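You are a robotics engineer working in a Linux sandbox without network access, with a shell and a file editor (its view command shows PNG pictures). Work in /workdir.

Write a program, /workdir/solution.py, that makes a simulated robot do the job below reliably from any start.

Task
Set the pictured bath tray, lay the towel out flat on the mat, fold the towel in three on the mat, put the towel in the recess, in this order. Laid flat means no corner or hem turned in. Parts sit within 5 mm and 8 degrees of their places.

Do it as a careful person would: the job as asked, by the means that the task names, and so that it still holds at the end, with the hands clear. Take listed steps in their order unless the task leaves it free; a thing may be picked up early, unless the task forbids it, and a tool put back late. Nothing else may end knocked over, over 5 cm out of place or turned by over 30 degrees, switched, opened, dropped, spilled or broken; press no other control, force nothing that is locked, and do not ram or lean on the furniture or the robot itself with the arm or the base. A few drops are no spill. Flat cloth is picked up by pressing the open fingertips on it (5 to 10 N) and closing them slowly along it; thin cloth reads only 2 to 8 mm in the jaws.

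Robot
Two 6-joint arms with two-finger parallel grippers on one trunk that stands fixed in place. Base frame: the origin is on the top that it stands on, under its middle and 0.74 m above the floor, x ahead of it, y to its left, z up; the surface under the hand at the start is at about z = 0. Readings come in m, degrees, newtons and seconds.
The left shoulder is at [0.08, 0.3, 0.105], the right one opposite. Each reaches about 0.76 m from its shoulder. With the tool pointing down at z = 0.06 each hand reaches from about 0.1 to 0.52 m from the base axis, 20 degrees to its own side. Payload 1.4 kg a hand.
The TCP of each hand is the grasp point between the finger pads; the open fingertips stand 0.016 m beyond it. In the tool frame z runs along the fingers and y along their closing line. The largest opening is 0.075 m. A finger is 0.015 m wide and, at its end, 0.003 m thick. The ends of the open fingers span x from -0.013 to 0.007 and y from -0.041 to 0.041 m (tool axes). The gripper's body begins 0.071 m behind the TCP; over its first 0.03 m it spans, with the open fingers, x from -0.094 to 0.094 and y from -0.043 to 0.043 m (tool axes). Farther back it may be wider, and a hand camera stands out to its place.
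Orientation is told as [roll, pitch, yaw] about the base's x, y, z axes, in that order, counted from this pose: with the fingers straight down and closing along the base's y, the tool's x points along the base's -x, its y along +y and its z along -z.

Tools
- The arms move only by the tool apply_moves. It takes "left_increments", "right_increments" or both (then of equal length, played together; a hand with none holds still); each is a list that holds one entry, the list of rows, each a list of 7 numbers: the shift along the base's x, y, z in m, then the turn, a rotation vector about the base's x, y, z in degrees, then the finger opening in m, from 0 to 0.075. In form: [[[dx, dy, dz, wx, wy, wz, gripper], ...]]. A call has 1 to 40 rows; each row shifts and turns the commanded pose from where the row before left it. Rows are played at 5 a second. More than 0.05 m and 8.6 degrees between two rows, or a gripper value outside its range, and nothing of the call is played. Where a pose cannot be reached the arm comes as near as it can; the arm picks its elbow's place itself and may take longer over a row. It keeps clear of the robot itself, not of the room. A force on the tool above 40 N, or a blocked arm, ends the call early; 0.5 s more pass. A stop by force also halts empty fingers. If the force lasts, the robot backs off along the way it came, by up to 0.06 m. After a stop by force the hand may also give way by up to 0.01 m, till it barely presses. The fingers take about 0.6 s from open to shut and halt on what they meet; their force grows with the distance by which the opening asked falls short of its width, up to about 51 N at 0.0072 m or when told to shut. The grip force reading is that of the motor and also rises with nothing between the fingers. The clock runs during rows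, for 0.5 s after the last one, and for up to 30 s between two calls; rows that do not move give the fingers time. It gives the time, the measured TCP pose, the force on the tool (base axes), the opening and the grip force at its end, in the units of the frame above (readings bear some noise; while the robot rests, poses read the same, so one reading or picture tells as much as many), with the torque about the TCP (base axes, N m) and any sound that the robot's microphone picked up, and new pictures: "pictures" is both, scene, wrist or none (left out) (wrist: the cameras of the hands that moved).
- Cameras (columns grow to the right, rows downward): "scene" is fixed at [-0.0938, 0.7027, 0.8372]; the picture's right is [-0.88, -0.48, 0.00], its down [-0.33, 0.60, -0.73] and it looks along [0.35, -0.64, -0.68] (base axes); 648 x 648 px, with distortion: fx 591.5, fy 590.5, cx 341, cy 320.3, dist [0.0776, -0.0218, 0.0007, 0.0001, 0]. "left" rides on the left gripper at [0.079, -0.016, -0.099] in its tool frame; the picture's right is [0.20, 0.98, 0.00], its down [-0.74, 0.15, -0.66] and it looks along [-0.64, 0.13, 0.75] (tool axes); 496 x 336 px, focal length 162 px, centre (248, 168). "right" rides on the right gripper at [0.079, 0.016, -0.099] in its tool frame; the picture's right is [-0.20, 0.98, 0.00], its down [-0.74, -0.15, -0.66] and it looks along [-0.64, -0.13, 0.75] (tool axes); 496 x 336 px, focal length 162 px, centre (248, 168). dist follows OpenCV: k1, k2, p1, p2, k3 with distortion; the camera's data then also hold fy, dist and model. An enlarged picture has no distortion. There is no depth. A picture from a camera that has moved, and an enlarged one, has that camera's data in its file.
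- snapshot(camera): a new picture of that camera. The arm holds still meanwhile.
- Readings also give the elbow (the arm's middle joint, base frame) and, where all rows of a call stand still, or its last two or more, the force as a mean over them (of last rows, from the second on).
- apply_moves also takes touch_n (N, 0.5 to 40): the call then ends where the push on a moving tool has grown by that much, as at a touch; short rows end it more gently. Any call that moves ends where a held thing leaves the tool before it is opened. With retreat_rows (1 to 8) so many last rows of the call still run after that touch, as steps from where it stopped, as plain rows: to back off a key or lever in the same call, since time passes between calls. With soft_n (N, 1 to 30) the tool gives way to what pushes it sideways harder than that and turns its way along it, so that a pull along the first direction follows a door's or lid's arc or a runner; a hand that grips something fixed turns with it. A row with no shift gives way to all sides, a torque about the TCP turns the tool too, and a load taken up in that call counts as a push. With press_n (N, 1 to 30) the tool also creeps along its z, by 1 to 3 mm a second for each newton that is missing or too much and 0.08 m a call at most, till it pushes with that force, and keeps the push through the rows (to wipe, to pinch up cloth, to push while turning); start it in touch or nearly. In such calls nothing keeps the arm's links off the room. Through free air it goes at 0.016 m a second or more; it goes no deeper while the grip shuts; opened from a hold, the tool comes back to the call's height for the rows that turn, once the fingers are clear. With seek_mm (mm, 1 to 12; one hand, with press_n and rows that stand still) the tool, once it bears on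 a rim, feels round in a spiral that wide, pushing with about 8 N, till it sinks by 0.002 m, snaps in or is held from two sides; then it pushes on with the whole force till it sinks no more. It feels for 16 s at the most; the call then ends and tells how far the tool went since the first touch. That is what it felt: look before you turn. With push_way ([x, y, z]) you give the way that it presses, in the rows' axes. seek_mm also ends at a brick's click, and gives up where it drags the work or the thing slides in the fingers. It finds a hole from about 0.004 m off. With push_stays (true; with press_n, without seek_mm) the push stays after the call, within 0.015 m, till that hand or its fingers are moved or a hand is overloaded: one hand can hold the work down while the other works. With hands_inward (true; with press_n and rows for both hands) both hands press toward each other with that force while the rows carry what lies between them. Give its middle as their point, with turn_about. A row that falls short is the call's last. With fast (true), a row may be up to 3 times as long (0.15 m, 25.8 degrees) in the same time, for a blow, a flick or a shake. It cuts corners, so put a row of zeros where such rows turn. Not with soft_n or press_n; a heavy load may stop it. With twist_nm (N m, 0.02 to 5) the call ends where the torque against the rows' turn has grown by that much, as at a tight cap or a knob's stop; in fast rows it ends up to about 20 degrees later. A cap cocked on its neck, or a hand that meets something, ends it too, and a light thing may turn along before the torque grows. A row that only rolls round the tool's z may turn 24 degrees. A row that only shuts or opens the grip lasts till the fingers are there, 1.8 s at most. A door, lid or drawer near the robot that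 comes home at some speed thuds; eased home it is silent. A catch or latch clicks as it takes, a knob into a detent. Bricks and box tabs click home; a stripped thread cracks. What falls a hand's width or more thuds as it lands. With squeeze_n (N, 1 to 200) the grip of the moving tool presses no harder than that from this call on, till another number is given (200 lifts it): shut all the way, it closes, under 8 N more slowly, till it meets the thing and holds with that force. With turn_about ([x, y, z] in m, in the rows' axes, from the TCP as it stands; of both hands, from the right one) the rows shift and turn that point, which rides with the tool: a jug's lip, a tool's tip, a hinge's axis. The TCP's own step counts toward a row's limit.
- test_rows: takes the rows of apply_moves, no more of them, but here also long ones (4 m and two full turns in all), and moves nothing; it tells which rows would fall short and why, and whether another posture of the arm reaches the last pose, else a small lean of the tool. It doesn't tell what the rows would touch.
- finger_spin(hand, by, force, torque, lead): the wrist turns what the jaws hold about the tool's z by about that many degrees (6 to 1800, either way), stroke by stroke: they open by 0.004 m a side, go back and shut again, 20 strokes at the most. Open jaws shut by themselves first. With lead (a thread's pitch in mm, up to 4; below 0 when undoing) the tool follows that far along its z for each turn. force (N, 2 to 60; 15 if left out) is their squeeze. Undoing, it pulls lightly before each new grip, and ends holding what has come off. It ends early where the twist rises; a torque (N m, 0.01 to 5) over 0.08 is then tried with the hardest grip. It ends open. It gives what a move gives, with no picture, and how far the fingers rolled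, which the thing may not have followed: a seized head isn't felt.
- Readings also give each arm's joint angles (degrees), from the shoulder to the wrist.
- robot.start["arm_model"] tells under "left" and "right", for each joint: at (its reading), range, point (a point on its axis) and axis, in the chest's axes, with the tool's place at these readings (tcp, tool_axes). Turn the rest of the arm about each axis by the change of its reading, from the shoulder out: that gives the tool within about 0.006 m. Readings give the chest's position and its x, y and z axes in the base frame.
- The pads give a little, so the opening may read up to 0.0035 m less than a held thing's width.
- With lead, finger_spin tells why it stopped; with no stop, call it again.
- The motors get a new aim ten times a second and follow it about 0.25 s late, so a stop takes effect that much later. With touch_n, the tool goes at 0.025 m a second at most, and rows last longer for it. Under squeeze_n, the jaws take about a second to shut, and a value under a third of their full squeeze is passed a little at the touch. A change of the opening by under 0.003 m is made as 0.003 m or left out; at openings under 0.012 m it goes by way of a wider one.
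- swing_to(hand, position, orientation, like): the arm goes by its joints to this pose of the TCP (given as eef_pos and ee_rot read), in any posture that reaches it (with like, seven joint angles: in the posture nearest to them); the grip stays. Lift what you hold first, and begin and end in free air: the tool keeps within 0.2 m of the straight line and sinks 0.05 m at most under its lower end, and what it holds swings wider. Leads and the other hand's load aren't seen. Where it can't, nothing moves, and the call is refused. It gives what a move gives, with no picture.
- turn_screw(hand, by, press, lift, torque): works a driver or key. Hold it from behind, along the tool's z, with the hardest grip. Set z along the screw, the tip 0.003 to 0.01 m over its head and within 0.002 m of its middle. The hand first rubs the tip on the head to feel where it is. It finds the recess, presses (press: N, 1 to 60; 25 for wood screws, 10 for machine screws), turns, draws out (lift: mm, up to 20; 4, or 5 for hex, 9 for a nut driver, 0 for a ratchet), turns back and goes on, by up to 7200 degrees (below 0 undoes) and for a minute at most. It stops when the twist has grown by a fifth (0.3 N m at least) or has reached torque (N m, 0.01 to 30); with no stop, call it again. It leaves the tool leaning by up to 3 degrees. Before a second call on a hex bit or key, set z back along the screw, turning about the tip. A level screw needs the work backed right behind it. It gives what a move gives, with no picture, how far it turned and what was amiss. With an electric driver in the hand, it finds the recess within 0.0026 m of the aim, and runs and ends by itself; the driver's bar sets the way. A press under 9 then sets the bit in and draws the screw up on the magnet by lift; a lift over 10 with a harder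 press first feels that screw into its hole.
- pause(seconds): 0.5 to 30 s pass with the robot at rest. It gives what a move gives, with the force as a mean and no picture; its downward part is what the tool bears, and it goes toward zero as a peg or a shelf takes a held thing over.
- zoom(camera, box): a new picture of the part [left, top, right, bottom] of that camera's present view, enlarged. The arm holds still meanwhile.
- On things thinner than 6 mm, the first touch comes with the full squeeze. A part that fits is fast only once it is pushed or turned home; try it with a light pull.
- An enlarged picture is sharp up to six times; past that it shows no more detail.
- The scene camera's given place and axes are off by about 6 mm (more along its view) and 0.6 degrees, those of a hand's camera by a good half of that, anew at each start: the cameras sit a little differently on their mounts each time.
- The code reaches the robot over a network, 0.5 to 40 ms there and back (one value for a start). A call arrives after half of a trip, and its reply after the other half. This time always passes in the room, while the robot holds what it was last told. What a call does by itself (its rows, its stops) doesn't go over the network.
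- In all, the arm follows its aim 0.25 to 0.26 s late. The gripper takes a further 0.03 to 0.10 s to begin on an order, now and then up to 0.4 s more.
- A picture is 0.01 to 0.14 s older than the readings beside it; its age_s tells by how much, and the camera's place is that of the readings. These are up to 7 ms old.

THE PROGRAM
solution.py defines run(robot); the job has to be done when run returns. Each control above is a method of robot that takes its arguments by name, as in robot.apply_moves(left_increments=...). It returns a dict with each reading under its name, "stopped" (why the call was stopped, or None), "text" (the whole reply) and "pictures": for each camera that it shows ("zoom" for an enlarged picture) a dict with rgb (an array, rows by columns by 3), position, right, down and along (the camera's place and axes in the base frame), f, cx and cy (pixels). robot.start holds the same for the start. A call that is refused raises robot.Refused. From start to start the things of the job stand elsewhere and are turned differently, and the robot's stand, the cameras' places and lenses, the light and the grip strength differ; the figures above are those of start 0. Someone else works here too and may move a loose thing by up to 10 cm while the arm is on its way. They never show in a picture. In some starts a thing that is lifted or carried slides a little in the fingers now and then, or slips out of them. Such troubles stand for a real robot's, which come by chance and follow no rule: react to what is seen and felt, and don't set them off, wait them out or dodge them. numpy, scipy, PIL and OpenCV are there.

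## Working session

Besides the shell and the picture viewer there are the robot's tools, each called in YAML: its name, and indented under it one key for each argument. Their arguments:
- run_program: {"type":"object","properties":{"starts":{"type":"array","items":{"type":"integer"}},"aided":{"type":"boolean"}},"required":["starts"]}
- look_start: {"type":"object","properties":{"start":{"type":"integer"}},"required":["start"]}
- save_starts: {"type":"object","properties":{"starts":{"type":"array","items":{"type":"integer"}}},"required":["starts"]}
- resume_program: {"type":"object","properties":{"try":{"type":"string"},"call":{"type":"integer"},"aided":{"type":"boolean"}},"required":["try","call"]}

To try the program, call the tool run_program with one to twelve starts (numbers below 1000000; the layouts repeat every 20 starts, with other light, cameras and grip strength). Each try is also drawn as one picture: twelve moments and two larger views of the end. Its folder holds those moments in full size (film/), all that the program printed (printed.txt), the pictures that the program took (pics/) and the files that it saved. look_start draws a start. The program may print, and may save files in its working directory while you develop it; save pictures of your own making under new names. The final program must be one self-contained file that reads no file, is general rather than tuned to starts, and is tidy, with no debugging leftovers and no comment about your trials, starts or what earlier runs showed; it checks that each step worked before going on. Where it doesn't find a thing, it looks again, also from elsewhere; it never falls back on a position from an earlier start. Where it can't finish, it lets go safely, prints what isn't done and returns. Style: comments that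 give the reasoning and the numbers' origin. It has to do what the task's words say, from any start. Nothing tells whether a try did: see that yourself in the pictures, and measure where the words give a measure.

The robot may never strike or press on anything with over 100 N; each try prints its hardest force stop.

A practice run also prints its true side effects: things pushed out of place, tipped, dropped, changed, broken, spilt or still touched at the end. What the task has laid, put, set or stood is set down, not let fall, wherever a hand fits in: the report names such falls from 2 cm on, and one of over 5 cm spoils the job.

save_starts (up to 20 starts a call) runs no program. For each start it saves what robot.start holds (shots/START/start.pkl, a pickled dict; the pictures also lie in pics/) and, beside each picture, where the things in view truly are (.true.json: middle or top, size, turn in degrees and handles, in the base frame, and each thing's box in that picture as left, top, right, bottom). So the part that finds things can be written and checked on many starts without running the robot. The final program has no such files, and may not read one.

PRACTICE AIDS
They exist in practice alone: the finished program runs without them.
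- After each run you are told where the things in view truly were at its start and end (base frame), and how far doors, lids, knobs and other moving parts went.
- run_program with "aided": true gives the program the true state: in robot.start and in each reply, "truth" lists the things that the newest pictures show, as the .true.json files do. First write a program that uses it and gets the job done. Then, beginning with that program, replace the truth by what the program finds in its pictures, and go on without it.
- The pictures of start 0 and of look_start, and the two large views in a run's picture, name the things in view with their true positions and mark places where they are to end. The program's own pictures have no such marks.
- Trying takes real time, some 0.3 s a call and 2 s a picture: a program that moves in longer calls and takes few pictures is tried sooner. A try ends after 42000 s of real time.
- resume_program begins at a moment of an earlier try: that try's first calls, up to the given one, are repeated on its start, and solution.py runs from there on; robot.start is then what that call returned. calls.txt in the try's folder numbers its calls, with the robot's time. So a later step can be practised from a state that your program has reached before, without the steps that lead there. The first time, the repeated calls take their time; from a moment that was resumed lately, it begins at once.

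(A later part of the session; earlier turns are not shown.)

```bash
cd /workdir; cat src/e_tray.py
```

```text
# ---------------------------------------------------------------- setting the tray

SURE = 0.85  # a score of `Thing.confirm` that the right thing nearly always passes
# Newtons. 12 is many times any part's weight, and gentle enough for the card tub; the long dish
# needs more, or it swings between the fingertips.
SQUEEZE = collections.defaultdict(lambda: 12, dish=25)
DISH_WALL = 0.004
TOUCH = 11  # newtons; in free air the joints' friction seldom reads as more
# The height of each part's foot above that of what it sits in or on.
FLOOR = {"mouthwash": 0.008, "lotion": 0.008, "bath oil": 0.008, "tub": 0.012,
         "lid": 0.066, "dish": 0.017, "soap": 0.0115}
RESTS_ON = {"lid": "tub", "soap": "dish"}
# How high above its foot each part is held: the tall ones at the TCP, the flat ones at the
# fingertips, which then stay above the table and above the rim of what receives them.
HOLD_HEIGHT = {"mouthwash": 0.052, "lotion": 0.052, "bath oil": 0.052, "tub": 0.046,
               "lid": 0.004, "dish": 0.009, "soap": 0.011}

# Where a part is to stand, the height of the rim round that place, what it rests on, and
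# whether it may be turned any way about the vertical there.
Place = collections.namedtuple("Place", "frame rim support any_turn", defaults=[False])
# The hand's poses at a part and clear above it, and how wide the fingers stand in between.
Reach = collections.namedtuple("Reach", "cost tool hover opening width")


def holds(thing):
    """Ways to hold a part, grouped by what stays the same when it is turned into its place.

    Each is the tool's pose in the part's frame; the fingers lean only about their closing line.
    The groups' keys are the lean in degrees, the width held, and a cost for a less sure hold."""
    groups = {}
    for spin, tilt in itertools.product(range(0, 360, 12 if thing.round else 90), range(-175, 176, 7)):
        axes, lengthwise = tool_axes(spin * DEG, tilt * DEG), not thing.round and spin % 180 == 90
        width, height = 2 * thing.half[0 if lengthwise else 1], HOLD_HEIGHT[thing.name]
        pad = [0, 0, 0] if isinstance(thing, Tall) else bearing_edge(tilt * DEG)
        spots = [(0.0, height, width, 0.5 * lengthwise)]
        if width > 0.06:  # the dish is too long for the jaws, but its end walls can be pinched
            spots = [(side * (thing.half[0] - DISH_WALL / 2), height, DISH_WALL, 2.0) for side in (-1, 1) if abs(tilt) <= 56]
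        elif thing.name == "dish" and abs(tilt) <= 56:  # off its middle, the hand keeps farther from the arm's foot
            spots += [(side * 0.012, height, width, 0.8) for side in (-1, 1)]
        elif abs(tilt) > 56:  # for a part that has fallen over: the fingertips just past its middle
            pad, spots = [0, 0, TIP - 0.004], [(0.0, 0.4 * thing.height, width, 0.5 * lengthwise)]
            if isinstance(thing, Tall):  # or nearer an end, where a neighbour leaves more room
                spots += [(0.0, share * thing.height, width, cost) for share, cost in ((0.7, 0.4), (0.14, 0.6))]
        for middle, height, width, cost in spots:
            key = (tilt, width, cost, *np.round(middle * axes[0], 4))
            groups.setdefault(key, []).append(pose([middle, 0, height] - axes @ pad, axes))
    return [(*key[:3], group) for key, group in groups.items()]


def from_above(tool):
    """Whether the fingers close within 30 degrees of level and lean by 60 degrees at most."""
    return abs(tool[2, 1]) < 0.5 and tool[2, 2] < -0.5


def strain(arm, q):
    """A cost for postures near a joint's limit or with the wrist turned far."""
    margins = np.minimum(q - arm.limits[:, 0], arm.limits[:, 1] - q)
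    margins[2] = q[2] - 28 * DEG
    return float(np.maximum(1 - margins / (15 * DEG), 0).sum() + abs(q[4] - 90 * DEG) / 3 + abs(q[5]) / 8)


def sits(thing, goal, frame):
    """Whether a part is in its place, with a little to spare on the task's 5 mm and 8 degrees."""
    off = inverse(goal) @ frame
    turn = 0.0 if thing.round else wrap(heading(off[:3, 0]), math.pi)
    return norm(off[:2, 3]) < 0.0045 and abs(off[2, 3]) < 0.004 and off[2, 2] > math.cos(6 * DEG) and abs(turn) < 7 * DEG


class TraySetter:
    """Finds the loose parts and puts each into its place with the arm on the tray's side."""

    def __init__(self, rig):
        self.rig, self.room = rig, rig.room
        self.arm = min(rig.arms, key=lambda arm: norm(arm.foot[:2] - rig.survey.tray[:2, 3]))
        self.parts = {thing.name: thing for thing in tray_parts()}
        self.placed, self.missed = [], []  # names of the parts that are in place, and of those that were moved
        self.held = self.grasp = self.width = None  # the part in the hand, its pose there, its width
        self.tried = []  # the hand's axes at the earlier picks of the present part

    def seat(self, thing):
        """The place where a part belongs."""
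        tray, floor = self.rig.survey.tray, FLOOR[thing.name]
        if thing.name in HOLE_X:
            return Place(tray @ pose([HOLE_X[thing.name], ROW_Y, floor]), TRAY_TOP, "tray")
        if thing.name == "dish":
            return Place(tray @ flat_pose(POCKET_X, ROW_Y, 90 * DEG, floor), TRAY_TOP, "tray")
        base = self.parts[RESTS_ON[thing.name]]
        if base.name not in self.placed:
            raise Trouble(f"the {thing.name} has no {base.name} to go on")
        x, y, _ = base.middle
        z = FLOOR[base.name]
        return Place(flat_pose(x, y, heading(base.frame[:3, 0]), z + floor), z + base.height, base.name)

    def free_spot(self, thing, distance=0.35):
        """A spot on the table with room round it; at 0.35 m from the arm's foot the hand leans far both ways."""
        spots = self.spots(wide=False)[::7]
        spots = spots[abs(np.linalg.norm(spots - self.arm.foot, axis=1) - distance) < 0.045]

        def worth(spot):  # 8 cm of room are enough; beyond that, near the tray is better
            room = self.room.clearance(as_balls([spot + 0.01 * UP]), ("table", thing.name))
            return min(room, 0.08) - 0.05 * norm(spot - self.rig.survey.tray[:3, 3])

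        return max(spots, key=worth)

    def parking(self, thing, spot, tilt=0.0, turn=None):
        """The place at which a part rests on this spot with a tilt, and a turn against the arm's bearing."""
        frame = flat_pose(*spot[:2], self.arm.bearing(spot) + (turn or 0.0)) @ pose([0, 0, 0], rot([tilt, 0, 0]))
        frame = frame @ pose(-thing.height / 2 * UP)
        frame[2, 3] -= thing.corners(frame)[:, 2].min()
        return Place(frame, frame[2, 3], "table", turn is None and (tilt > 0 or not thing.round))

    # -- finding

    def spots(self, wide):
        """Where loose parts may be: beside the tray, or else anywhere within the arm's reach."""
        tray, arm = self.rig.survey.tray, self.arm
        spots = apply(tray, table_grid((-0.36, 0.36), (-0.6, 0.3) if wide else (-0.42, -0.13), 0.006).reshape(-1, 3))
        local, from_foot = apply(inverse(tray), spots), spots[:, :2] - arm.foot[:2]
        on_tray = (abs(local[:, :2]) < TRAY_HALF).all(axis=1)
        in_recess = (abs(local[:, :2] - [0, RECESS_Y]) < RECESS_HALF).all(axis=1)
        spots[:, 2] = np.select([in_recess, on_tray], [RECESS_FLOOR, TRAY_TOP])
        on_foot_plate = (abs(from_foot) < [0.06, 0.115]).all(axis=1)
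        return spots[~on_foot_plate & (np.linalg.norm(from_foot, axis=1) < 0.72) & (card_clearance(spots, tray) > 0.01)]

    def take_stock(self, wanted):
        """Find the parts that are still loose, from new sides and farther round till `wanted` is sure."""
        loose = [name for name in ("lid", "mouthwash", "bath oil", "tub", "lotion", "soap", "dish")
                 if name not in self.placed]  # the most distinct ones first
        views = []
        for count in range(1, 12):
            spots = self.spots(wide=count > 7)
            if wanted.frame is not None and count <= 7:  # it can't be far from where it last was
                around = self.spots(wide=True)
                around = around[np.linalg.norm(around[:, :2] - wanted.middle[:2], axis=1) < 0.16]
                spots = around if count > 4 else np.unique(np.vstack([spots, around]).round(6), axis=0)
            views.append(self.rig.look_at(self.arm, spots[::len(spots) // 70 + 1], 0.33, 70 * DEG, views[-3:]))
            if count < 3:
                continue
            found = {name: self.parts[name] for name in self.placed}
            for thing in (self.parts[name] for name in loose):
                closely = thing is wanted and (thing.frame is not None or count > 4)
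                frame, score = self.find(thing, views[-3:], spots, found.values(), closely)
                note('stock', count, thing.name, round(score, 2), frame is not None and err(self.rig, thing, frame))
                if score > SURE:
                    thing.frame, found[thing.name] = frame, thing
                elif thing is not wanted and thing.name in self.room.things and not self.gone(thing, views[-3:]):
                    found[thing.name] = thing
            self.room.things = found
            self.room.note_strangers(views[-3:], self.spots(wide=True))
            if len(found) == len(self.parts) or (wanted.name in found and count > 3):
                return
        raise Trouble(f"the {wanted.name} was not found")

    def find(self, thing, views, spots, others, closely):
        """A part's best pose and score: where it last was, else upright, else fallen over.

        From afar other things may look like it; `closely` tries the guesses on enlargements."""
        among_tall = [view.without([other.corners() for other in others if isinstance(other, Tall)]) for view in views]
        alone = [view.without([other.corners() for other in others]) for view in views]
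        for other in others:
            spots = spots[other.distance(spots + 0.025 * UP * closely) > 0.012]
        guesses = [] if thing.frame is None else [thing.confirm(thing.frame, alone)]
        last = guesses[0][1] if guesses else -math.inf
        if last < SURE + 0.4:
            guesses += [guess for guess in thing.search(alone, spots) if guess[1] > last + 0.3 * (last > SURE)]
        if ranked(guesses)[0][1] < SURE + 0.4 * closely:
            # It may lie on a flat part. The more poses are tried, the better some other thing fits, so these lose 0.25.
            frames = thing.tumbled(alone, spots) + (thing.tumbled(among_tall, spots) if closely else [])
            guesses += [(frame, score - 0.25) for frame, score in thing.sift_fallen(frames, among_tall)]
        if not closely:
            return ranked(guesses)[0]
        best = (None, -math.inf)
        for frame, score in ranked(guesses)[:4]:
            if score > 0.3 and best[1] < 1.3 and thing.match(frame, among_tall[-1:])[1] > 0.6:
                frame, score = thing.refind(frame, self.enlarge(views[-1], thing, frame, others))
                note('closely', thing.name, round(score, 2), err(self.rig, thing, frame))
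                best = ranked([best, (frame, score - 0.1)])[0]
        return best

    def gone(self, thing, views):
        """Whether a part is missing from a place that the pictures show well."""
        views = [view.without([other.corners() for other in self.room.things.values() if other is not thing])
                 for view in views if norm(thing.middle - view.eye) < 0.4]
        return thing.match(thing.frame, views)[1] > 0.8 and thing.climb([thing.frame], views, 0.004)[1] < 0.12

    def enlarge(self, view, thing, frame, others):
        """An enlargement of the last picture round a part at about this pose, with what stands before it masked."""
        close = self.rig.look_closer(self.arm, view, (thing.corners(frame)[::5, None] + 0.022 * BALL[::5]).reshape(-1, 3))
        distance = norm(apply(frame, thing.height / 2 * UP) - view.eye)
        return close.without([other.corners() for other in others
                              if other is not thing and norm(other.middle - view.eye) < distance - 0.03])

    def inspect(self, thing, frame):
        """A whole and an enlarged picture of a part at about this pose."""
        view = self.rig.look(self.arm, [thing.corners(frame)])
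        return view, self.enlarge(view, thing, frame, self.room.things.values())

    # -- planning

    def reach(self, thing, frame, hold, width, near, inserting):
        """The best straight way between a hover and a hold on a part at this pose, or None."""
        rig, arm, tool = self.rig, self.arm, frame @ hold
        if not inserting:  # the fingertips stay above what the part rests on
            floor = max(thing.corners(frame)[:, 2].min(), 0) + 0.002
            tool = shifted(tool, max(floor - apply(tool, fingers_skin(width))[:, 2].min(), 0) * UP)
        elif arm.solve(shifted(tool, 0.035 * UP)) is None:
            return None
        # How much wider than the part the fingers open, and what that costs.
        slacks = ((0.016, 0), (0.009, 0.4)) if inserting else ((0.03, 0), (0.018, 0.4), (0.009, 1.2))
        near, there = (*near, thing.name), arm.solve(tool)
        # The guard really stops the hand about 4 mm nearer to the foot than `own_gap` tells.
        if there is None or rig.gap(arm, there, width + slacks[-1][0], near=near, daring=0.004) < 0.002:
            return None
        # Only the fingers' ends are meant to come close to table and tray; a lean brings their heels down too.
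        heels = as_balls(apply(tool, [point for point in fingers_skin(width) if point[2] < TIP - 0.03]))
        heel_gap = self.room.clearance(heels, set(near) - {"table", "tray"})
        clearing = thing.corners(frame)[:, 2].max() + 0.02 - tips_of(tool)[2]
        # From 6 cm the camera sees the part well; a strained arm may not get that far back.
        ways = [(UP, 0.06, 0.0), (UP - tool[:3, 2], 0.06, 0.3), (-tool[:3, 2], 0.06, 0.3)][:1 if tool[2, 2] < -0.99 else 3]
        best = None
        for back, rise, awkward in ways + [(UP, 0.035, 0.5)] * inserting:
            hover = shifted(tool, max(clearing, rise) * back / max(back[2], 0.3))
            way = [there] + [arm.solve(between(tool, hover, share)) for share in (0.35, 0.7, 1)]
            if any(q is None for q in way):
                continue
            # A part that is lifted straight up comes free of whatever it touches.
            load = [apply(inverse(hold), thing.skin)] if inserting or back is not UP else []
            for slack, penalty in slacks:
                opening = min(width + slack, FULL_OPEN)
                gap = min(heel_gap, *(rig.gap(arm, q, opening, load, near=near, daring=0.004) for q in way))
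                cost = (strain(arm, way[0]) + strain(arm, way[-1])) / 2 + 2 * abs(tool[2, 1]) + awkward
                cost += 2.5 * max(1 - gap / 0.018, 0) ** 2 + penalty
                if not inserting:  # a hold that has not worked is unlikely to work again
                    cost += 0.5 * sum(norm(axes - tool[:3, :3]) < 0.25 for axes in self.tried)
                if gap > 0.002 and (best is None or cost < best.cost):
< truncated lines 238-272 >
...place.frame)]
            # A camera that sees lid or dish nearly edge-on cannot tell their distance well enough to fit them.
            edge_on = tilt > 30 and isinstance(thing, Drab) and place.support != "table"
            if max(leans) < 60 * DEG and not edge_on:
                choices.append((cost + sum(leans) / (90 * DEG), width, group))
        for cost, width, group in sorted(choices, key=lambda choice: choice[0]):
            options = [(thing.frame, hold) for hold in group]
            picking = cost < least and self.best_reach(thing, options, width, near, limit=least - cost)
            setting = picking and self.plan_setting(thing, inverse(thing.frame) @ picking.tool, width, place,
                                                    least - cost - picking.cost)
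            if setting:
                least, best = cost + picking.cost + setting.cost, picking
        return best

    def stopovers(self, thing, spot, place):
        """Ways to park a part on its present side from which it can be taken on to this place.

        The hand leans most easily toward and away from the arm's foot, so those turns come first."""
        parked, turns = copy.copy(thing), range(0, 360 if thing.face == 90 * DEG else 30 if thing.round else 180, 30)
        for turn in sorted(np.radians(turns), key=lambda turn: round(abs(math.sin(turn - thing.face)), 3)):
            stop = self.parking(thing, spot, thing.face, turn)
            parked.frame = stop.frame
            if self.plan_picking(parked, place):
                yield stop

    def plan(self, thing):
        """Where a part goes next and the reach for it: its own place if one hold suits both ends, else the table.

        A fallen part is put down there leaning so little that it tips onto its next side."""
        if reach := self.plan_picking(thing, place := self.seat(thing)):
            return place, reach
        for spot in (self.free_spot(thing, distance) for distance in (0.35, 0.29, 0.41)):
            if thing.face:  # on its side it stands only within 14 degrees, as the lid's weight is in its top
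                tilt = math.atan2(thing.half[1], thing.height / 2) / 2 if thing.face == 90 * DEG else 96 * DEG
                if reach := self.plan_picking(thing, place := self.parking(thing, spot, tilt)):
                    return place, reach
            if self.plan_picking(thing, self.parking(thing, spot, thing.face)):
                for stop in self.stopovers(thing, spot, place):
                    if reach := self.plan_picking(thing, stop):
                        return stop, reach
        raise OutOfReach(f"the {thing.name} is out of reach")

    # -- doing

    def holding(self):
        return self.held is not None and abs(self.arm.width - self.width) < min(0.006, 0.75 * self.width)

    def pick(self, thing):
        """Take a part, after a last look from above it. Returns the place at which it is to be set down."""
        rig, arm = self.rig, self.arm
        for looks_left in (2, 1, 0):
            place, reach = self.plan(thing)
            note('pick plan', thing.name, round(reach.cost, 1), 'tilt', round(math.asin(-reach.tool[2, 0]) / DEG), reach.opening, place.support, 'face', round(thing.face / DEG), 'to', round(math.acos(min(1, place.frame[2, 2])) / DEG))
            rig.travel(arm, arm.solve(reach.hover), reach.opening, rest=1)
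            view, close = self.inspect(thing, thing.frame)
            frame, score = thing.refind(thing.frame, close)
            note('last look', view.fitted, round(score, 2), err(rig, thing, frame))
            if score < 0.8 * SURE:
                raise Trouble(f"the {thing.name} is no longer where it was")
            for other in self.room.things.values():  # a part that has been moved may now be in the way
                if other.name not in (thing.name, *self.placed, *self.missed) and self.gone(other, [view]):
                    self.missed.append(other.name)
                    raise Trouble(f"the {other.name} is no longer where it was")
            if thing.round:  # its turn about its own axis means nothing
                frame = frame @ flat_pose(0, 0, -heading((inverse(thing.frame) @ frame)[:3, 0]))
            change, tipped = frame @ inverse(thing.frame), frame[:3, 2] @ thing.frame[:3, 2] < math.cos(7 * DEG)
            thing.frame, tool, hover = frame, change @ reach.tool, change @ reach.hover
            if not tipped and (norm(tool[:3, 3] - reach.tool[:3, 3]) < 0.012 or not looks_left):
                break
        else:
            raise Trouble(f"it is not clear how the {thing.name} lies")
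        self.tried.append(reach.tool[:3, :3])
        # The picture tells where the hand truly is; the moves are made relative to that.
        local = arm.camera() @ inverse(view.frame)
        aim, tool, hover = apply(inverse(frame), tool[:3, 3]), local @ tool, local @ hover
        rig.slide({arm: between(hover, tool, 0.25)})
        with excused():  # if only the fingertips have touched, the part is within their reach
            rig.slide({arm: tool}, step=0.018, touch_n=TOUCH + 3)
        if norm((arm.hand() - tool)[:3, 3]) > 0.016:
            raise Trouble(f"something is in the way to the {thing.name}")
        rig.settle({arm: tool}, 0.0015, TOUCH)
        grasp = inverse(arm.hand()) @ local @ frame
        grasp[1, 3] -= apply(grasp, aim)[1]  # the fingers centre what they grip
        self.held, self.grasp, self.width = thing, grasp, reach.width
        rig.set_grip({arm: 0.0}, rest=2, squeeze_n=SQUEEZE[thing.name])
        del self.room.things[thing.name]
        note('gripped', arm.width, reach.width, err(rig, thing, thing.frame))
        if not self.holding():
            self.let_go(reach.opening, hover)
            raise Trouble(f"the fingers missed the {thing.name}")
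        rig.slide({arm: between(tool, hover, min(1.0, 0.04 / (hover[2, 3] - tool[2, 3])))}, step=0.02)
        return place

    def let_go(self, opening, hover):
        self.held = None
        self.rig.set_grip({self.arm: opening}, rest=1)
        self.rig.slide({self.arm: hover}, step=0.022)

    def track(self):
        """Refit the held part's pose in the hand. Returns what turns a true pose into one for the arm's model."""
        arm, thing = self.arm, self.held
        if not self.holding():
            raise Trouble(f"the {thing.name} has slipped out of the fingers")
        view, close = self.inspect(thing, arm.hand() @ self.grasp)
        local = arm.camera() @ inverse(view.frame)
        hand = inverse(local) @ arm.hand()
        expected = hand @ self.grasp
        frame, share = thing.refind_held(expected, close, hand)
        note('held', view.fitted, round(share, 2), 'at', (frame[:3, 3] * 1000).round(1), 'moved', ((frame - expected)[:3, 3] * 1000).round(1), err(self.rig, thing, frame))
        thing.frame = frame if share > 0.3 else expected
        self.grasp = inverse(hand) @ thing.frame
        return local

    def carry_over(self, place):
        """Bring the held part above the place. Returns the reach, and the pose that the part is to get."""
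        rig, arm, thing = self.rig, self.arm, self.held
        reach = self.plan_setting(thing, inverse(self.grasp), self.width, place)
        if reach is None:
            raise Trouble(f"the {thing.name} cannot be brought to its place as it is held")
        goal = arm.solve(shifted(reach.tool, (place.rim - place.frame[2, 3] + 0.016) * UP))
        load = apply(self.grasp, thing.skin)
        if self.room.clearance(as_balls(apply(arm.hand(), load))) < 0.006:  # it would drag along what it is in
            rig.sweep({arm: [shifted(arm.hand(), 0.03 * UP)]}, step=0.015)
        rig.carry(arm, goal, load)
        return reach, reach.tool @ self.grasp

    def set_down(self, place):
        """Lower the held part into its place, looking at it between the moves, and let go."""
        rig, arm, thing = self.rig, self.arm, self.held
        depth = place.rim - place.frame[2, 3]
        probe = min(depth, 0.007)  # shallow enough not to tip a part that lands on the rim
        # A miss is first put down to the arm's drift on the way down. After that the aim is
        # moved, first along the line of sight, where pictures are least sure.
        nudges = [np.array(nudge) * 0.002 for nudge in ((0, 0), (0, 0), (1, 0), (-1, 0), (0, 1), (0, -1), (2, 0), (-2, 0))]
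        reach, local, aimed, drift = None, self.track(), 0, np.zeros(3)
        for _ in range(30):
            if reach is None or norm((goal @ inverse(self.grasp) - reach.tool)[:3]) > 0.2:  # it has turned in the hand
                reach, goal = self.carry_over(place)
                local, aimed = self.track(), 0
                continue
            sight = unit((goal[:3, 3] - arm.camera()[:3, 3]) * [1, 1, 0])
            aim, grasp = shifted(goal, nudges[0] @ [sight, np.cross(UP, sight)]), self.grasp
            tool = local @ shifted(aim, -drift) @ inverse(grasp)
            over = shifted(tool, (depth + 0.003) * UP)
            if norm((arm.hand() - over)[:3, 3]) > 0.003 and aimed < 3:
                rig.slide({arm: over}, step=0.01)
                rig.settle({arm: over}, 0.0012, TOUCH)
                if arm.force > TOUCH + 4:
                    raise Trouble(f"something is in the way of the {thing.name}")
                local, aimed = self.track(), aimed + 1
                continue
            rig.slide({arm: shifted(tool, (depth - probe) * UP)}, step=0.005, rest=1)
            local = self.track()
            note('probe', ((thing.frame[:3, 3] - goal[:3, 3]) * 1000).round(1), round((arm.hand() - tool)[2, 3] * 1000, 1), depth - probe, 'drift', (drift * 1000).round(1), LOG[-3][2].get('right_ft_force'))
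            # If it lies true and still won't sink, it is the hand that is held up, and the part can settle by itself.
            true = len(nudges) < 7 and abs(thing.frame - goal)[:2, 3].max() < 0.0015
            sunk = thing.frame[2, 3] < place.rim - probe + 0.004 + 0.003 * true
            if sunk and thing.frame[:3, 2] @ goal[:3, 2] > math.cos(7 * DEG):
                rig.slide({arm: shifted(arm.hand(), (goal[2, 3] - thing.frame[2, 3] - 0.001) * UP)}, step=0.005, rest=1)
                note('down', round((arm.hand() - tool)[2, 3] * 1000, 1), LOG[-1][2].get('right_ft_force'))
                thing.frame = inverse(local) @ arm.hand() @ self.grasp
                return self.let_go(reach.opening, shifted(arm.hand(), (reach.hover - reach.tool)[:3, 3]))
            drift = np.clip(drift + 0.8 * (inverse(local) @ arm.hand() @ grasp - aim)[:3, 3] * [1, 1, 0], -0.004, 0.004)
            rig.slide({arm: shifted(arm.hand(), 0.016 * UP)}, step=0.01)
            local, aimed, nudges = self.track(), 0, nudges[1:]
            if not nudges:
                break
        raise Trouble(f"the {thing.name} does not go into its place")

    def check(self, thing, goal):
        """Measure where a part has come to rest, from more sides before it counts as misplaced or lost."""
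        rig, views, closes = self.rig, [], []
        self.room.things[thing.name] = thing
        for count in range(3):
            if count:
                rig.travel(self.arm, rig.lookout(self.arm, thing.corners()[::9], 0.16, 50 * DEG, views), AJAR, rest=1)
            view, close = self.inspect(thing, goal)
            views, closes = views + [view], closes + [close]
            frame, score = thing.refind_set(goal, closes)
            note('CHECK', thing.name, count, view.fitted, round(score, 2), ((frame[:3, 3] - goal[:3, 3]) * 1000).round(1), err(self.rig, thing, frame), TRUTH.get(NAMES[thing.name], {}).get('centre'))
            if score > 0.7 * SURE and sits(thing, goal, frame):
                break
        if score <= 0.7 * SURE:
            raise Trouble(f"the {thing.name} is not where it was set down")
        thing.frame = frame

    def free_hand(self):
        """After trouble: set down whatever is still held, as low as it can go, and raise the hand."""
        rig, arm, thing = self.rig, self.arm, self.held
        if self.holding():
            with excused():
                return self.set_down(self.parking(thing, self.free_spot(thing)))
        if thing:  # if it has slipped out, it is looked for below the hand first
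            skin = apply(arm.hand() @ self.grasp, thing.skin)
            drop = next(z for z in np.arange(0, 1, 0.002) if self.room.clearance(as_balls(skin - z * UP)) < 0.001)
            thing.frame = shifted(arm.hand() @ self.grasp, -drop * UP)
            if self.holding():
                with excused():
                    rig.sweep({arm: [shifted(arm.hand(), -drop * UP)]}, step=0.01)
        opening = max(arm.grip, min(self.width + 0.016, FULL_OPEN)) if thing else arm.grip
        self.held = None
        with excused():
            rig.set_grip({arm: opening}, rest=1)
            rig.sweep({arm: [shifted(arm.hand(), max(0.13 - arm.hand()[2, 3], 0.01) * UP)]}, step=0.022)

    def put(self, thing):
        """Put a part into its place, starting over from a new look whenever something goes wrong."""
        self.tried = []
        for attempts_left in range(8, -1, -1):
            seat = self.seat(thing)
            if looked := thing.name not in self.room.things:
                self.take_stock(thing)
            if sits(thing, seat.frame, thing.frame):
                return self.placed.append(thing.name)
            if attempts_left == 0:
                raise Trouble(f"the {thing.name} could not be put in its place")
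            try:
                place = self.pick(thing)
                self.set_down(place)
                if place.frame[2, 2] > 0.999:  # else it tips or rolls, and has to be found anew
                    self.check(thing, thing.frame if place.support == "table" else place.frame)
            except Trouble as trouble:
                if looked and isinstance(trouble, OutOfReach):  # there may be more room once the others are in
                    raise
                print(f"Trying again: {trouble}.")
                note('TROUBLE', trouble)
                self.room.things.pop(thing.name, None)
                self.free_hand()

    def missing(self):
        return [thing for thing in self.parts.values() if thing.name not in self.placed]

    def review(self):
        """Look along the parts that were put in, and strike off those that are no longer there."""
        things, views = [self.parts[name] for name in self.placed], []
        for _ in range(3 if things else 0):
            views.append(self.rig.look_at(self.arm, np.array([thing.middle for thing in things]), 0.2, 50 * DEG, views))
        for thing in reversed(things):  # a part that still bears its lid or soap is there too, if half hidden
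            if not any(RESTS_ON.get(name) == thing.name for name in self.placed) and self.gone(thing, views):
                note('GONE', thing.name)
                self.placed.remove(thing.name)
                del self.room.things[thing.name]
```

```bash
cd /workdir; sed -n 236,276p src/e_tray.py; cat dev/lib.py | head -60; cd dev; grep -l "TraySetter" t*.py | tail -5; cd ../runs; grep -B6 -A10 "TROUBLE" 028_start204/notes.txt | cut -c1-250 | head -40;  grep -B5 -A8 "TROUBLE something" 028_start203/notes.txt | cut -c1-200; grep -h "loose" 028_start202/notes.txt | cut -c1-200
```

```text
                    cost += 0.5 * sum(norm(axes - tool[:3, :3]) < 0.25 for axes in self.tried)
                if gap > 0.002 and (best is None or cost < best.cost):
                    best = Reach(cost, tool, hover, opening, width)
                if gap > 0.015:
                    return best
        return best

    def best_reach(self, thing, options, width, near, inserting=False, limit=math.inf):
        """The cheapest reach below a limit among (pose of the part, hold) options; the least strained go first."""
        postures = [(self.arm.solve(frame @ hold, 4 * DEG), frame, hold)
                    for frame, hold in options if from_above(frame @ hold)]
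        bounds = [(strain(self.arm, q) + 2 * abs((frame @ hold)[2, 1]), frame, hold)
                  for q, frame, hold in postures if q is not None]
        best = None
        for least, frame, hold in sorted(bounds, key=lambda entry: entry[0]):
            reach = least <= limit and self.reach(thing, frame, hold, width, near, inserting)
            if reach and reach.cost < limit:
                best, limit = reach, reach.cost
        return best

    def plan_setting(self, thing, hold, width, place, limit=math.inf):
        middle = apply(place.frame, thing.height / 2 * UP)
        options = [(pose(middle, rot(turn * DEG * UP)) @ shifted(place.frame, -middle) @ flat_pose(0, 0, spin * DEG), hold)
                   for turn in range(0, 360, 12 if place.any_turn else 360)
                   for spin in range(0, 360, 12 if thing.round else 180)]
        return self.best_reach(thing, options, width, ("table", "tray", place.support), True, limit)

    def plan_picking(self, thing, place):
        """The best reach for the part among those that can also set it down at the place, or None."""
        near = ["table"]
        if thing.corners()[:, 2].min() > (0.02 if isinstance(thing, Tall) else 0.003):  # it rests on something
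            near += ["tray", *(name for name, other in self.room.things.items()
                               if norm((other.middle - thing.middle)[:2]) < 0.025)]
        choices, least, best = [], math.inf, None
        for tilt, width, cost, group in holds(thing):
            # Upright fingers give the surest hold.
            leans = [abs(abs(tilt) * DEG - math.acos(np.clip(frame[2, 2], -1, 1))) for frame in (thing.frame, place.frame)]
            # A camera that sees lid or dish nearly edge-on cannot tell their distance well enough to fit them.
            edge_on = tilt > 30 and isinstance(thing, Drab) and place.support != "table"
            if max(leans) < 60 * DEG and not edge_on:
                choices.append((cost + sum(leans) / (90 * DEG), width, group))
import sys,glob,json,pickle,os,time
import numpy as np,cv2
for _f in sorted(glob.glob('/workdir/src/*.py')): exec(compile(open(_f).read(),_f,'exec'))
np.set_printoptions(precision=3,suppress=True,linewidth=170)
def start(i): return pickle.load(open(f'/workdir/shots/{i}/start.pkl','rb'))
def truth0(i):
    T={}
    for c in ['scene','left','right']:
        for t in json.load(open(f'/workdir/shots/{i}/pics/000_{c}.true.json'))['things']: T[t['name']]=t
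    return T
def loadpic(path):
    c=json.load(open(path+'.json'));c['rgb']=cv2.imread(path+'.png')[...,::-1].copy();return c
def dots(view,pts,k=2,col=(255,0,0),im=None):
    if im is None: im=cv2.resize(view.rgb[...,::-1],None,fx=k,fy=k,interpolation=cv2.INTER_CUBIC)
    for u,v in np.clip(pts,-99,9999)*k: cv2.circle(im,(int(u),int(v)),1,col,-1)
    return im
def tile(ims,cols,out='/workdir/v/s.png'):
    h=max(i.shape[0] for i in ims);w=max(i.shape[1] for i in ims);rows=-(-len(ims)//cols);c=np.zeros((rows*h,cols*w,3),np.uint8)
    for k,i in enumerate(ims): c[k//cols*h:k//cols*h+i.shape[0],k%cols*w:k%cols*w+i.shape[1]]=i
    cv2.imwrite(out,c)
def label(im,t):
    im=np.ascontiguousarray(im);cv2.putText(im,t,(3,13),0,.45,(0,0,0),3);cv2.putText(im,t,(3,13),0,.45,(0,255,255),1);return im
def load(run):
    d=pickle.load(open(f'/workdir/runs/{run}/log.pkl' if not run.endswith('pkl') else run,'rb'))
    return d['log'],d['extra']
def unpack(rep):
    rep=dict(rep);rep['pictures']={c:dict(p,rgb=cv2.imdecode(np.frombuffer(p['rgb'],np.uint8),1)[...,::-1].copy()) for c,p in rep['pictures'].items()};return rep
class Stub:
    def snapshot(s,camera): return s.rep
    def zoom(s,**k): return s.rep
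def walk(run):
    """redo the calibration along a log; yields (index, arm, view, is_zoom, truth, rig)"""
    log,_=load(run);st=Stub();st.start=unpack(log[0][2]);rig=Rig(st);truth={};views=[];last={}
    for k,(name,kw,rep,wall) in enumerate(log):
        for t in rep.get('truth') or []: truth[t['name']]=dict(t,seen=k)
        if 'left_ee_rot' in rep:
            for a in rig.arms:a.read(rep)
        if name not in('snapshot','zoom'): continue
        st.rep=rep=unpack(rep)
        if kw['camera']=='scene':
            p=list(rep['pictures'].values())[0];views.append(View(p,camera_pose(p)));yield k,None,views[-1],name=='zoom',truth,rig;continue
        arm=getattr(rig,kw['camera'])
        if name=='zoom':
            v=rig.view(arm,rep['pictures']['zoom']).at(last[arm].frame);v.fitted=last[arm].fitted;yield k,arm,v,True,truth,rig;continue
        v=last[arm]=rig.look(arm)
        if rig.survey is None:
            views.append(v)
            if arm is rig.right:
                tray=find_rectangle(views,like_wood,TRAY_HALF,TRAY_TOP);mat=find_rectangle(views,like_mat,np.full(2,MAT_HALF),0.0)
                rig.survey=Survey(rig.arms,tray,mat);rig.room=Room(rig.survey)
                for a,w in zip(rig.arms,views[-2:]):
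                    w=w.at(a.camera());w.frame,w.fitted=rig.survey.locate(w,a,a.q);last[a]=w;yield k,a,w,False,truth,rig
        else: yield k,arm,v,False,truth,rig
def to_est(rig,truth):
    """transform from the true base frame to the survey's frame (through the tray)"""
    rec=truth['recess'];return rig.survey.tray@inverse(flat_pose(rec['top'][0],rec['top'][1],(rec['yaw']+90)*DEG)@pose([0,-RECESS_Y,0]))
def overlay(v,rig,k=1):
    P=np.vstack([apply(rig.survey.tray,np.vstack([TRAY_RIM,TRAY_HOLLOWS])[:,:3]),apply(rig.survey.mat,MAT_RIM[:,:3])]);P=P[v.depth(P)>.02][::2]
    im=cv2.resize(v.rgb[...,::-1],None,fx=k,fy=k,interpolation=cv2.INTER_CUBIC)
    for u,w in np.clip(v.project(P),-9,9999)*k:
t75.py
t88.py
t9.py
t94.py
t95.py
[175 207s] down 0.5 [0.1, -0.3, 2.4]
[179 210s] CHECK lid 0 True 2.23 [-0.2 -0.6  1.9] ? None
[179 210s] pick plan dish 0.2 tilt 0 0.075 tray face 0 to 0
[182 214s] last look True 2.34 ?
[185 221s] gripped 0.0498 0.05 ?
[188 222s] held True 0.29 at [ 341.1 -432.3   25.9] moved [-7.8 -5.  -8.7] ?
[189 224s] TROUBLE a move was stopped in row 1 (right hand): the held thing left the tool; the commanded pose is now the measured one
[197 239s] stock 3 soap 1.63 ?
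[198 239s] closely dish 2.47 ?
[198 239s] stock 3 dish 2.37 ?
[198 239s] pick plan dish 0.2 tilt 14 0.075 tray face 0 to 0
[201 250s] last look True 2.16 ?
[205 258s] gripped 0.0498 0.05 ?
[208 259s] held True 0.69 at [ 346.2 -426.6   35.4] moved [-1.5 -0.7  0.2] ?
[211 266s] held True 0.81 at [ 225.5 -310.    41.2] moved [-0.1 -0.2 -0.2] ?
[214 268s] held True 0.72 at [ 226.8 -307.9   27.6] moved [-0.   0.2  0.3] ?
[217 270s] held True 0.71 at [ 227.  -307.1   18.4] moved [-0.   0.1  0.1] ?
[49 78s] probe [-2.3 -1.2  2.3] 2.5 0.009000000000000001 drift [2.5 0.1 0. ] [5.3, 0.8, 0.8]
[50 80s] down 0.8 [4.5, -0.7, 4.8]
[54 82s] CHECK mouthwash 0 True 1.21 [-1.4 -1.6  2.1] ? None
[54 82s] pick plan lotion 0.5 tilt 56 0.06 tray face 0 to 0
[57 89s] last look False 1.25 ?
[59 93s] TROUBLE something is in the way to the lotion
[67 106s] stock 3 lid 1.77 ?
[67 106s] stock 3 bath oil 1.54 ?
[67 106s] stock 3 tub 1.52 ?
[68 106s] closely lotion 1.34 ?
[68 106s] stock 3 lotion 1.24 ?
[68 106s] stock 3 soap 1.68 ?
[68 106s] stock 3 dish 1.54 ?
[68 106s] pick plan lotion 0.9 tilt 49 0.048 tray face 0 to 0
[164 215s] tray loose 196 False [ 0.351 -0.238 -0.005]
```

```bash
cd /workdir; cat src/c_motion.py | head -330
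```

```text
# ---------------------------------------------------------------- keeping clear

class Room:
    """What the arms must keep clear of."""

    def __init__(self, survey):
        self.survey = survey
        self.things = {}  # the tray's parts by name, as far as they have been found
        self.strangers = np.zeros((0, 4))  # balls round whatever else stands about

    def clearance(self, balls, but=()):
        """The least gap between the balls and the room, leaving out the things named."""
        points, tray = balls[:, :3], self.survey.tray
        local = apply(inverse(tray), points)
        # The scene camera's post rises between the arms.
        gaps = [card_clearance(points, tray), WALL_X - local[:, 0],
                np.hypot(np.maximum(points[:, 0] - 0.05, 0), points[:, 1]) - 0.05]
        if "table" not in but:
            gaps.append(points[:, 2])
        if "tray" not in but:
            in_recess = (RECESS_HALF - abs(local[:, :2] - [0, RECESS_Y])).min(axis=1)
            gaps.append(np.maximum(solid_distance(abs(local) - np.r_[TRAY_HALF, TRAY_TOP]), in_recess))
        least = (np.min(gaps, axis=0) - balls[:, 3]).min()
        low = balls[points[:, 2] - balls[:, 3] < 0.14]
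        if len(low):
            reach = low[:, :3].min(axis=0) - 0.11, low[:, :3].max(axis=0) + 0.11
            for name, thing in self.things.items():
                if name not in but and (thing.middle > reach[0]).all() and (thing.middle < reach[1]).all():
                    least = min(least, (thing.distance(low[:, :3]) - low[:, 3]).min())
            strangers = self.strangers[((self.strangers[:, :3] > reach[0]) & (self.strangers[:, :3] < reach[1])).all(axis=1)]
            if len(strangers):
                least = min(least, ball_gaps(low, strangers).min())
        return float(least)

    def note_strangers(self, views, spots):
        """Put balls round whatever else stands on these spots: what looks colourful from every side.

        White caps and labels pass for table, so such a thing counts as tall as a bottle
        unless two pictures show bare table through the air above it."""
        tray = self.survey.tray
        known = [thing.corners() for thing in self.things.values()]
        known += [apply(tray, box_corners(*np.outer(TRAY_HALF, (-1, 1)), (0, TRAY_TOP))), apply(tray, CARD)]
        local = apply(inverse(tray), spots)
        free = (inside_rectangle(spots, self.survey.places[:3], TRAY_HALF) < -0.01) & (local[:, 1] < 0)
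        spots = spots[free & (card_clearance(spots, tray) > 0.03)]
        points = spots + np.multiply.outer([0.01, 0.055], UP)[:, None]
        witnesses, plain = 0, 0
        for view in (view.without(known) for view in views):
            pixels = view.project(points)
            behind = apply(inverse(tray), view.on_plane(pixels, 0.0))
            shown = view.shows(pixels) & (view.depth(points) > 0.03) & (behind[..., 0] < WALL_X - 0.02)
            colourful = cv2.dilate(view.looks(like_clutter) * (view.hidden < 0.1), np.ones((5, 5)))
            witnesses, plain = witnesses + shown, plain + (shown & (view.sample(pixels, colourful) < 0.3))
        # What was noted earlier stays only where these pictures don't show the place.
        seen = witnesses[0] >= 2
        stale = cdist(self.strangers[:, :2], spots[seen, :2]).min(axis=1, initial=1) < 0.005
        taken = seen & (plain[0] == 0)
        for thing in self.things.values():
            taken &= thing.distance(points[0]) > 0.012
            stale |= thing.distance(self.strangers[:, :3] * [1, 1, 0]) < 0.012
        self.strangers = self.strangers[~stale]
        for chosen, heights in ((taken, [0.008]), (taken & (plain[1] < 2), [0.03, 0.055, 0.078])):
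            cells, counts = np.unique(np.round(spots[chosen, :2] / 0.012), axis=0, return_counts=True)
            balls = [[*(0.012 * cell), height, 0.013] for cell in cells[counts > 2] for height in heights]
            self.strangers = np.vstack([self.strangers, *balls])

    def follow_tray(self, before):
        """What stands on the tray goes with it."""
        change = self.survey.tray @ inverse(before)
        for thing in self.things.values():
            if (abs(apply(inverse(before), thing.middle)[:2]) < TRAY_HALF).all():
                thing.frame = change @ thing.frame


# ---------------------------------------------------------------- moving and looking

def paced(curves, step=0.035, turn=5.5 * DEG):
    """Paths of equal length along curves {arm: share -> posture}, easing in and out.

    The default steps leave room under a row's limits (0.05 m, 8.6 degrees) for the joints' lag."""
    def posture(curve, share):
        q = curve(share)
        if q is None:
            raise Trouble("a pose on the way is out of reach")
        return q

    shares, costs = np.linspace(0, 1, 13), np.full(12, 1e-6)
    for arm, curve in curves.items():
        tools = [arm.chain(posture(curve, share))[0] for share in shares]
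        costs = np.maximum(costs, [max(norm(b[:3, 3] - a[:3, 3]) / step, norm(rotvec(b[:3, :3] @ a[:3, :3].T)) / turn)
                                   for a, b in zip(tools, tools[1:])])
    count = math.ceil(costs.sum() + (1.5 if costs.sum() > 0.3 else 0))
    rows = np.arange(count) + 0.5
    speeds = np.minimum(1, np.minimum(rows / 1.2, (count - rows) / 1.8))
    shares = np.interp(np.cumsum(speeds) / speeds.sum(), np.r_[0, np.cumsum(costs)] / costs.sum(), shares)
    return {arm: [posture(curve, share) for share in shares] for arm, curve in curves.items()}


def straight(arm, goal, start=None):
    """The curve that takes the hand along a straight line."""
    start = arm.hand() if start is None else start
    return lambda share: arm.solve(between(start, goal, share), margin=0.0)


def tips_at(place, axes):
    """The pose with the middle of the fingertips at this place."""
    return pose(place - TIP * axes[:, 2], axes)


def tips_of(tool):
    return apply(tool, [0, 0, TIP])


def bearing_edge(tilt):
    """The point of the fingertips (tool frame) that bears on a level top; a lean brings their edge down."""
    return np.array([0.006 * np.clip(tilt / (14 * DEG), -1, 1), 0, TIP])


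def leaning(arm, tool, strict=False):
    """The posture for a pose, with the fingers leant about their tips as little as reach needs:
    outward when far or high, inward when close to the arm's foot.

    If no lean leaves the usual room, it gives the one that leaves most, or None when strict."""
    tips = tips_of(tool)

    @functools.cache
    def leant(angle):  # 1 degree of a joint counts as 2 mm
        q = arm.solve(tips_at(tips, rot(angle * level(arm.bearing(tips) - 90 * DEG)) @ tool[:3, :3]), 0.0)
        return (-math.inf, q) if q is None else (min(arm.own_gap(q, PINCH), 0.115 * arm.leeway(q)), q)

    angles = np.radians(sorted(range(-48, 84, 6), key=abs))
    angle = next((angle for angle in angles if leant(angle)[0] > 0), None)
    if angle is None and strict:
        return None
    if angle is None:
        angle = max(angles, key=lambda angle: leant(angle)[0])
    for step in np.radians([3, 1.5, 0.75, 0.4, 0.2]) if angle else ():
        angle = max((angle - step, angle, angle + step), key=lambda angle: (min(leant(angle)[0], 0), -abs(angle)))
    return leant(angle)[1]


def through(arm, poses):
    """The curve on which the fingertips go straight from each pose to the next."""
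    def posture(share):
        k = min(int(share * (len(poses) - 1)), len(poses) - 2)
        part, (a, b) = share * (len(poses) - 1) - k, poses[k:k + 2]
        return leaning(arm, tips_at(tips_of(a) + part * (tips_of(b) - tips_of(a)), between(a, b, part)[:3, :3]))
    return posture


def by_joints(start, goal):
    return lambda share: start + share * (goal - start)


def persistent(move):
    """A move that is cut short is planned anew from where it ended, with the command then better known."""
    @functools.wraps(move)
    def repeated(*arguments, **options):
        for _ in range(2):
            with contextlib.suppress(CutShort):
                return move(*arguments, **options)
        return move(*arguments, **options)
    return repeated


class Rig:
    """Both arms with their cameras, and what is known of the room."""

    def __init__(self, robot):
        self.robot = robot
        self.arms = self.left, self.right = [Arm(name, robot.start) for name in ("left", "right")]
        self.survey = self.room = None
        self.casts = {arm: [] for arm in self.arms}
        self.lookouts = {arm: self.list_lookouts(arm) for arm in self.arms}

    def other(self, arm):
        return self.left if arm is self.right else self.right

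    def call(self, control, **arguments):
        try:
            return getattr(self.robot, control)(**arguments)
        except self.robot.Refused as refusal:
            raise Trouble(f"the robot refused {control}: {refusal}") from refusal

    def move(self, paths, grips=None, rest=0, **options):
        """Run paths {arm: postures}, with openings {arm: one a row}, and then so many rows of rest."""
        grips = {arm: list((grips or {}).get(arm, [arm.grip])) for arm in paths}
        count = max(len(rows) for rows in [*paths.values(), *grips.values()]) + rest
        commands = {arm: arm.aims(path) for arm, path in paths.items()}
        for arm in paths:
            commands[arm] += commands[arm][-1:] * (count + 1 - len(commands[arm]))
            grips[arm] += grips[arm][-1:] * (count - len(grips[arm]))
        row = 0
        while row < count:  # halve the rows that reversing joints have made too long
            steps = np.array([arm.rows(commands[arm][row:row + 2], [0])[0] for arm in paths])
            if max(np.linalg.norm(steps[:, :3], axis=1) / 0.049) < 1 > max(np.linalg.norm(steps[:, 3:6], axis=1) / 8.4):
                row += 1
                continue
            for arm in paths:
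                commands[arm].insert(row + 1, (commands[arm][row] + commands[arm][row + 1]) / 2)
                grips[arm].insert(row, grips[arm][row])
            count += 1
        for first in range(0, count, 40):
            rows = {arm: arm.rows(commands[arm][first:first + 41], grips[arm][first:first + 40]) for arm in paths}
            before = {arm: arm.q for arm in paths}
            reply = self.call("apply_moves", **options,
                              **{arm.name + "_increments": [np.array(rows[arm]).tolist()] for arm in paths})
            for arm in self.arms:
                arm.read(reply)
            # A pose that the robot cannot take ends the call without counting as a stop.
            short = any(float(way) > 0.003 for way in re.findall(r"short by ([\d.]+) m", reply["text"]))
            for arm in paths:
                arm.grip = rows[arm][-1][6]
                known = not (reply["stopped"] or short or "press_n" in options)
                arm.anchor(before[arm], commands[arm][first:first + 41] if known else None)
                if short and re.search(arm.name + r" hand out of reach[^\n]*would meet the robot", reply["text"]):
                    arm.margin = min(arm.margin + 0.005, 0.015)
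                if arm.q[2] < 18 * DEG:
                    self.unbend(arm)
            if reply["stopped"]:
                raise Trouble(f"a move was {reply['stopped']}")
            if short:
                note('CUT', re.findall(r"(\w+) hand out of reach[^\n]*?\((row[^\n]*?m) and", reply["text"]))
                raise CutShort("a move was cut short")

    def unbend(self, arm):
        """Rows are poses, and a nearly straight arm may answer them by bending its elbow the wrong way."""
        q = leaning(arm, arm.hand())
        if q is not None:
            tool, like = arm.chain(q)[0], np.zeros(7)
            like[arm.used] = q / DEG
            angles = Rotation.from_matrix(tool[:3, :3] @ tool_axes(0).T).as_euler("xyz", degrees=True)
            arm.read(self.call("swing_to", hand=arm.name, position=tool[:3, 3].tolist(),
                               orientation=angles.tolist(), like=like.tolist()))
            arm.command = q
            note('UNBEND', arm.name, arm.q / DEG, q / DEG)

    def set_grip(self, widths, rest=0, **options):
        self.move({arm: [] for arm in widths}, {arm: [width] for arm, width in widths.items()}, rest, **options)

    @persistent
    def slide(self, goals, step=0.035, rest=0, **options):
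        """Take the hands {arm: pose} there along straight lines."""
        self.move(paced({arm: straight(arm, goal) for arm, goal in goals.items()}, step), rest=rest, **options)

    def sweep(self, keys, step=0.03, grips=None):
        """Take the fingertips through poses {arm: [pose, ...]}, leaning the hands as reach needs."""
        lead = next(iter(keys))
        way = np.array([tips_of(tool) for tool in (lead.hand(), *keys[lead])])

        @persistent
        def go_on(legs=np.linalg.norm(np.diff(way, axis=0), axis=1)):
            ranges = np.linalg.norm(way - tips_of(lead.hand()), axis=1)
            passed = np.argmin(ranges[:-1] + ranges[1:] - legs)  # it is on the leg that needs no detour
            self.move(paced({arm: through(arm, [arm.hand(), *poses[passed:]]) for arm, poses in keys.items()}, step), grips)

        go_on()

    def settle(self, goals, within, force=math.inf):
        """Work off what friction has left of the way to the poses, unless a hand meets this force."""
        for _ in range(3):
            off = {arm: arm.solve(goal, margin=0.0) for arm, goal in goals.items()
                   if norm(arm.hand()[:3, 3] - goal[:3, 3]) > within and arm.force < force}
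            off = {arm: by_joints(arm.q, q) for arm, q in off.items() if q is not None}
            if off:
                with contextlib.suppress(CutShort):
                    self.move(paced(off), rest=1)

    def gap(self, arm, q, width=None, load=(), beside=None, near=(), daring=0.0):
        """The arm's clearance in a posture, also from its own foot and the other arm.

        `load` are points that ride with the tool, `beside` is the other arm's posture, `near` names
        what fingers and load are meant to come close to, and `daring` is added to the gap from the foot."""
        tool, other = arm.hand(q), self.other(arm)
        width, beside = arm.width if width is None else width, other.q if beside is None else beside
        fingers = as_balls(apply(tool, np.vstack([fingers_skin(width), *load])))
        body = np.vstack([as_balls(apply(tool, BODY_SKIN)), arm.links_as_balls(q)])
        to_other = ball_gaps(np.vstack([fingers, body]), other.bulk(beside)).min() - 0.01
        if to_other < 0.07:
            to_other = min(to_other, self.apart(arm, q, beside))
        return min(self.room.clearance(fingers, near), self.room.clearance(body), arm.own_gap(q, width) + daring, to_other)

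    def apart(self, arm, q, beside):
        """How far the arms are from being stopped at each other by the robot's guard.

        It goes by the motors' angles, and acts up to 15 mm before the balls meet."""
        balls = [each.bulk(angles - each.slip(angles)) for each, angles in ((arm, q), (self.other(arm), beside))]
        return ball_gaps(*balls).min() - 0.015

    def part(self):
        """Where the arms have come so close that the guard may hold them, step the hands apart."""
        for _ in range(4):
            if self.apart(self.left, self.left.q, self.right.q) > 0.025:
                return
            steps = [(arm, leaning(arm, shifted(arm.hand(), 0.03 * level(way) + 0.01 * UP)))
                     for arm in self.arms for way in np.radians(range(0, 360, 45))]
            steps = [(arm, q) for arm, q in steps if q is not None and self.gap(arm, q) > min(0, self.gap(arm, arm.q))]
            if steps:
                arm, q = max(steps, key=lambda step: self.apart(*step, self.other(step[0]).q))
                with excused():
                    self.move(paced({arm: by_joints(arm.q, q)}))

    def route(self, arm, goal, **options):
        """Postures to pass on the way to a goal, and the least clearance on that way."""
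        def raised(q, lift, angle):  # leaning the upper arm back raises the hand and draws it in
            return leaning(arm, shifted(arm.hand(q), lift * UP)) if lift else q - [0, angle * DEG, 0, 0, 0, 0]

        def usable(q):  # with the wrist over the foot, the least error in a pose swings the whole arm round
            return q is not None and arm.solve(arm.hand(q)) is not None and (arm.chain(q)[1][4] - arm.foot) @ level(q[0]) > 0.1

        def consider(vias):
            stops, gaps = [arm.q, *filter(usable, vias), goal], []
            for a, b in zip(stops, stops[1:]):
                for share in np.linspace(0, 1, 2 + int(abs(b - a).max() / (4 * DEG))):
                    gaps.append(self.gap(arm, a + share * (b - a), **options))
                    if gaps[-1] <= best[1]:
                        return best
            return stops, min(gaps)

        # Near its ends a way cannot be clearer than the ends themselves.
        at_ends, best = min(self.gap(arm, q, **options) for q in (arm.q, goal)), (None, -math.inf)
        for lift, up, down in ((0, 0, 0), (0, 0, 12), (0, 12, 0), (0, 15, 15), (0.06, 1, 1), (0, 30, 30),
                               (0.12, 1, 1), (0, 45, 45)):
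            if best[1] < min(0.025, at_ends - 0.003):
                best = consider([raised(q, lift, angle) for q, angle in ((arm.q, up), (goal, down)) if angle])
        # Where the way leads round something rather than over it, its stops are varied at random.
        for shake in np.random.default_rng(0).normal(0, 9 * DEG, (120, 2, 6)):
            if best[1] < min(0.012, at_ends - 0.003):
                vias = best[0][1:-1] or [(arm.q + goal) / 2]
                best = consider([via + step for via, step in zip(vias, shake)])
```

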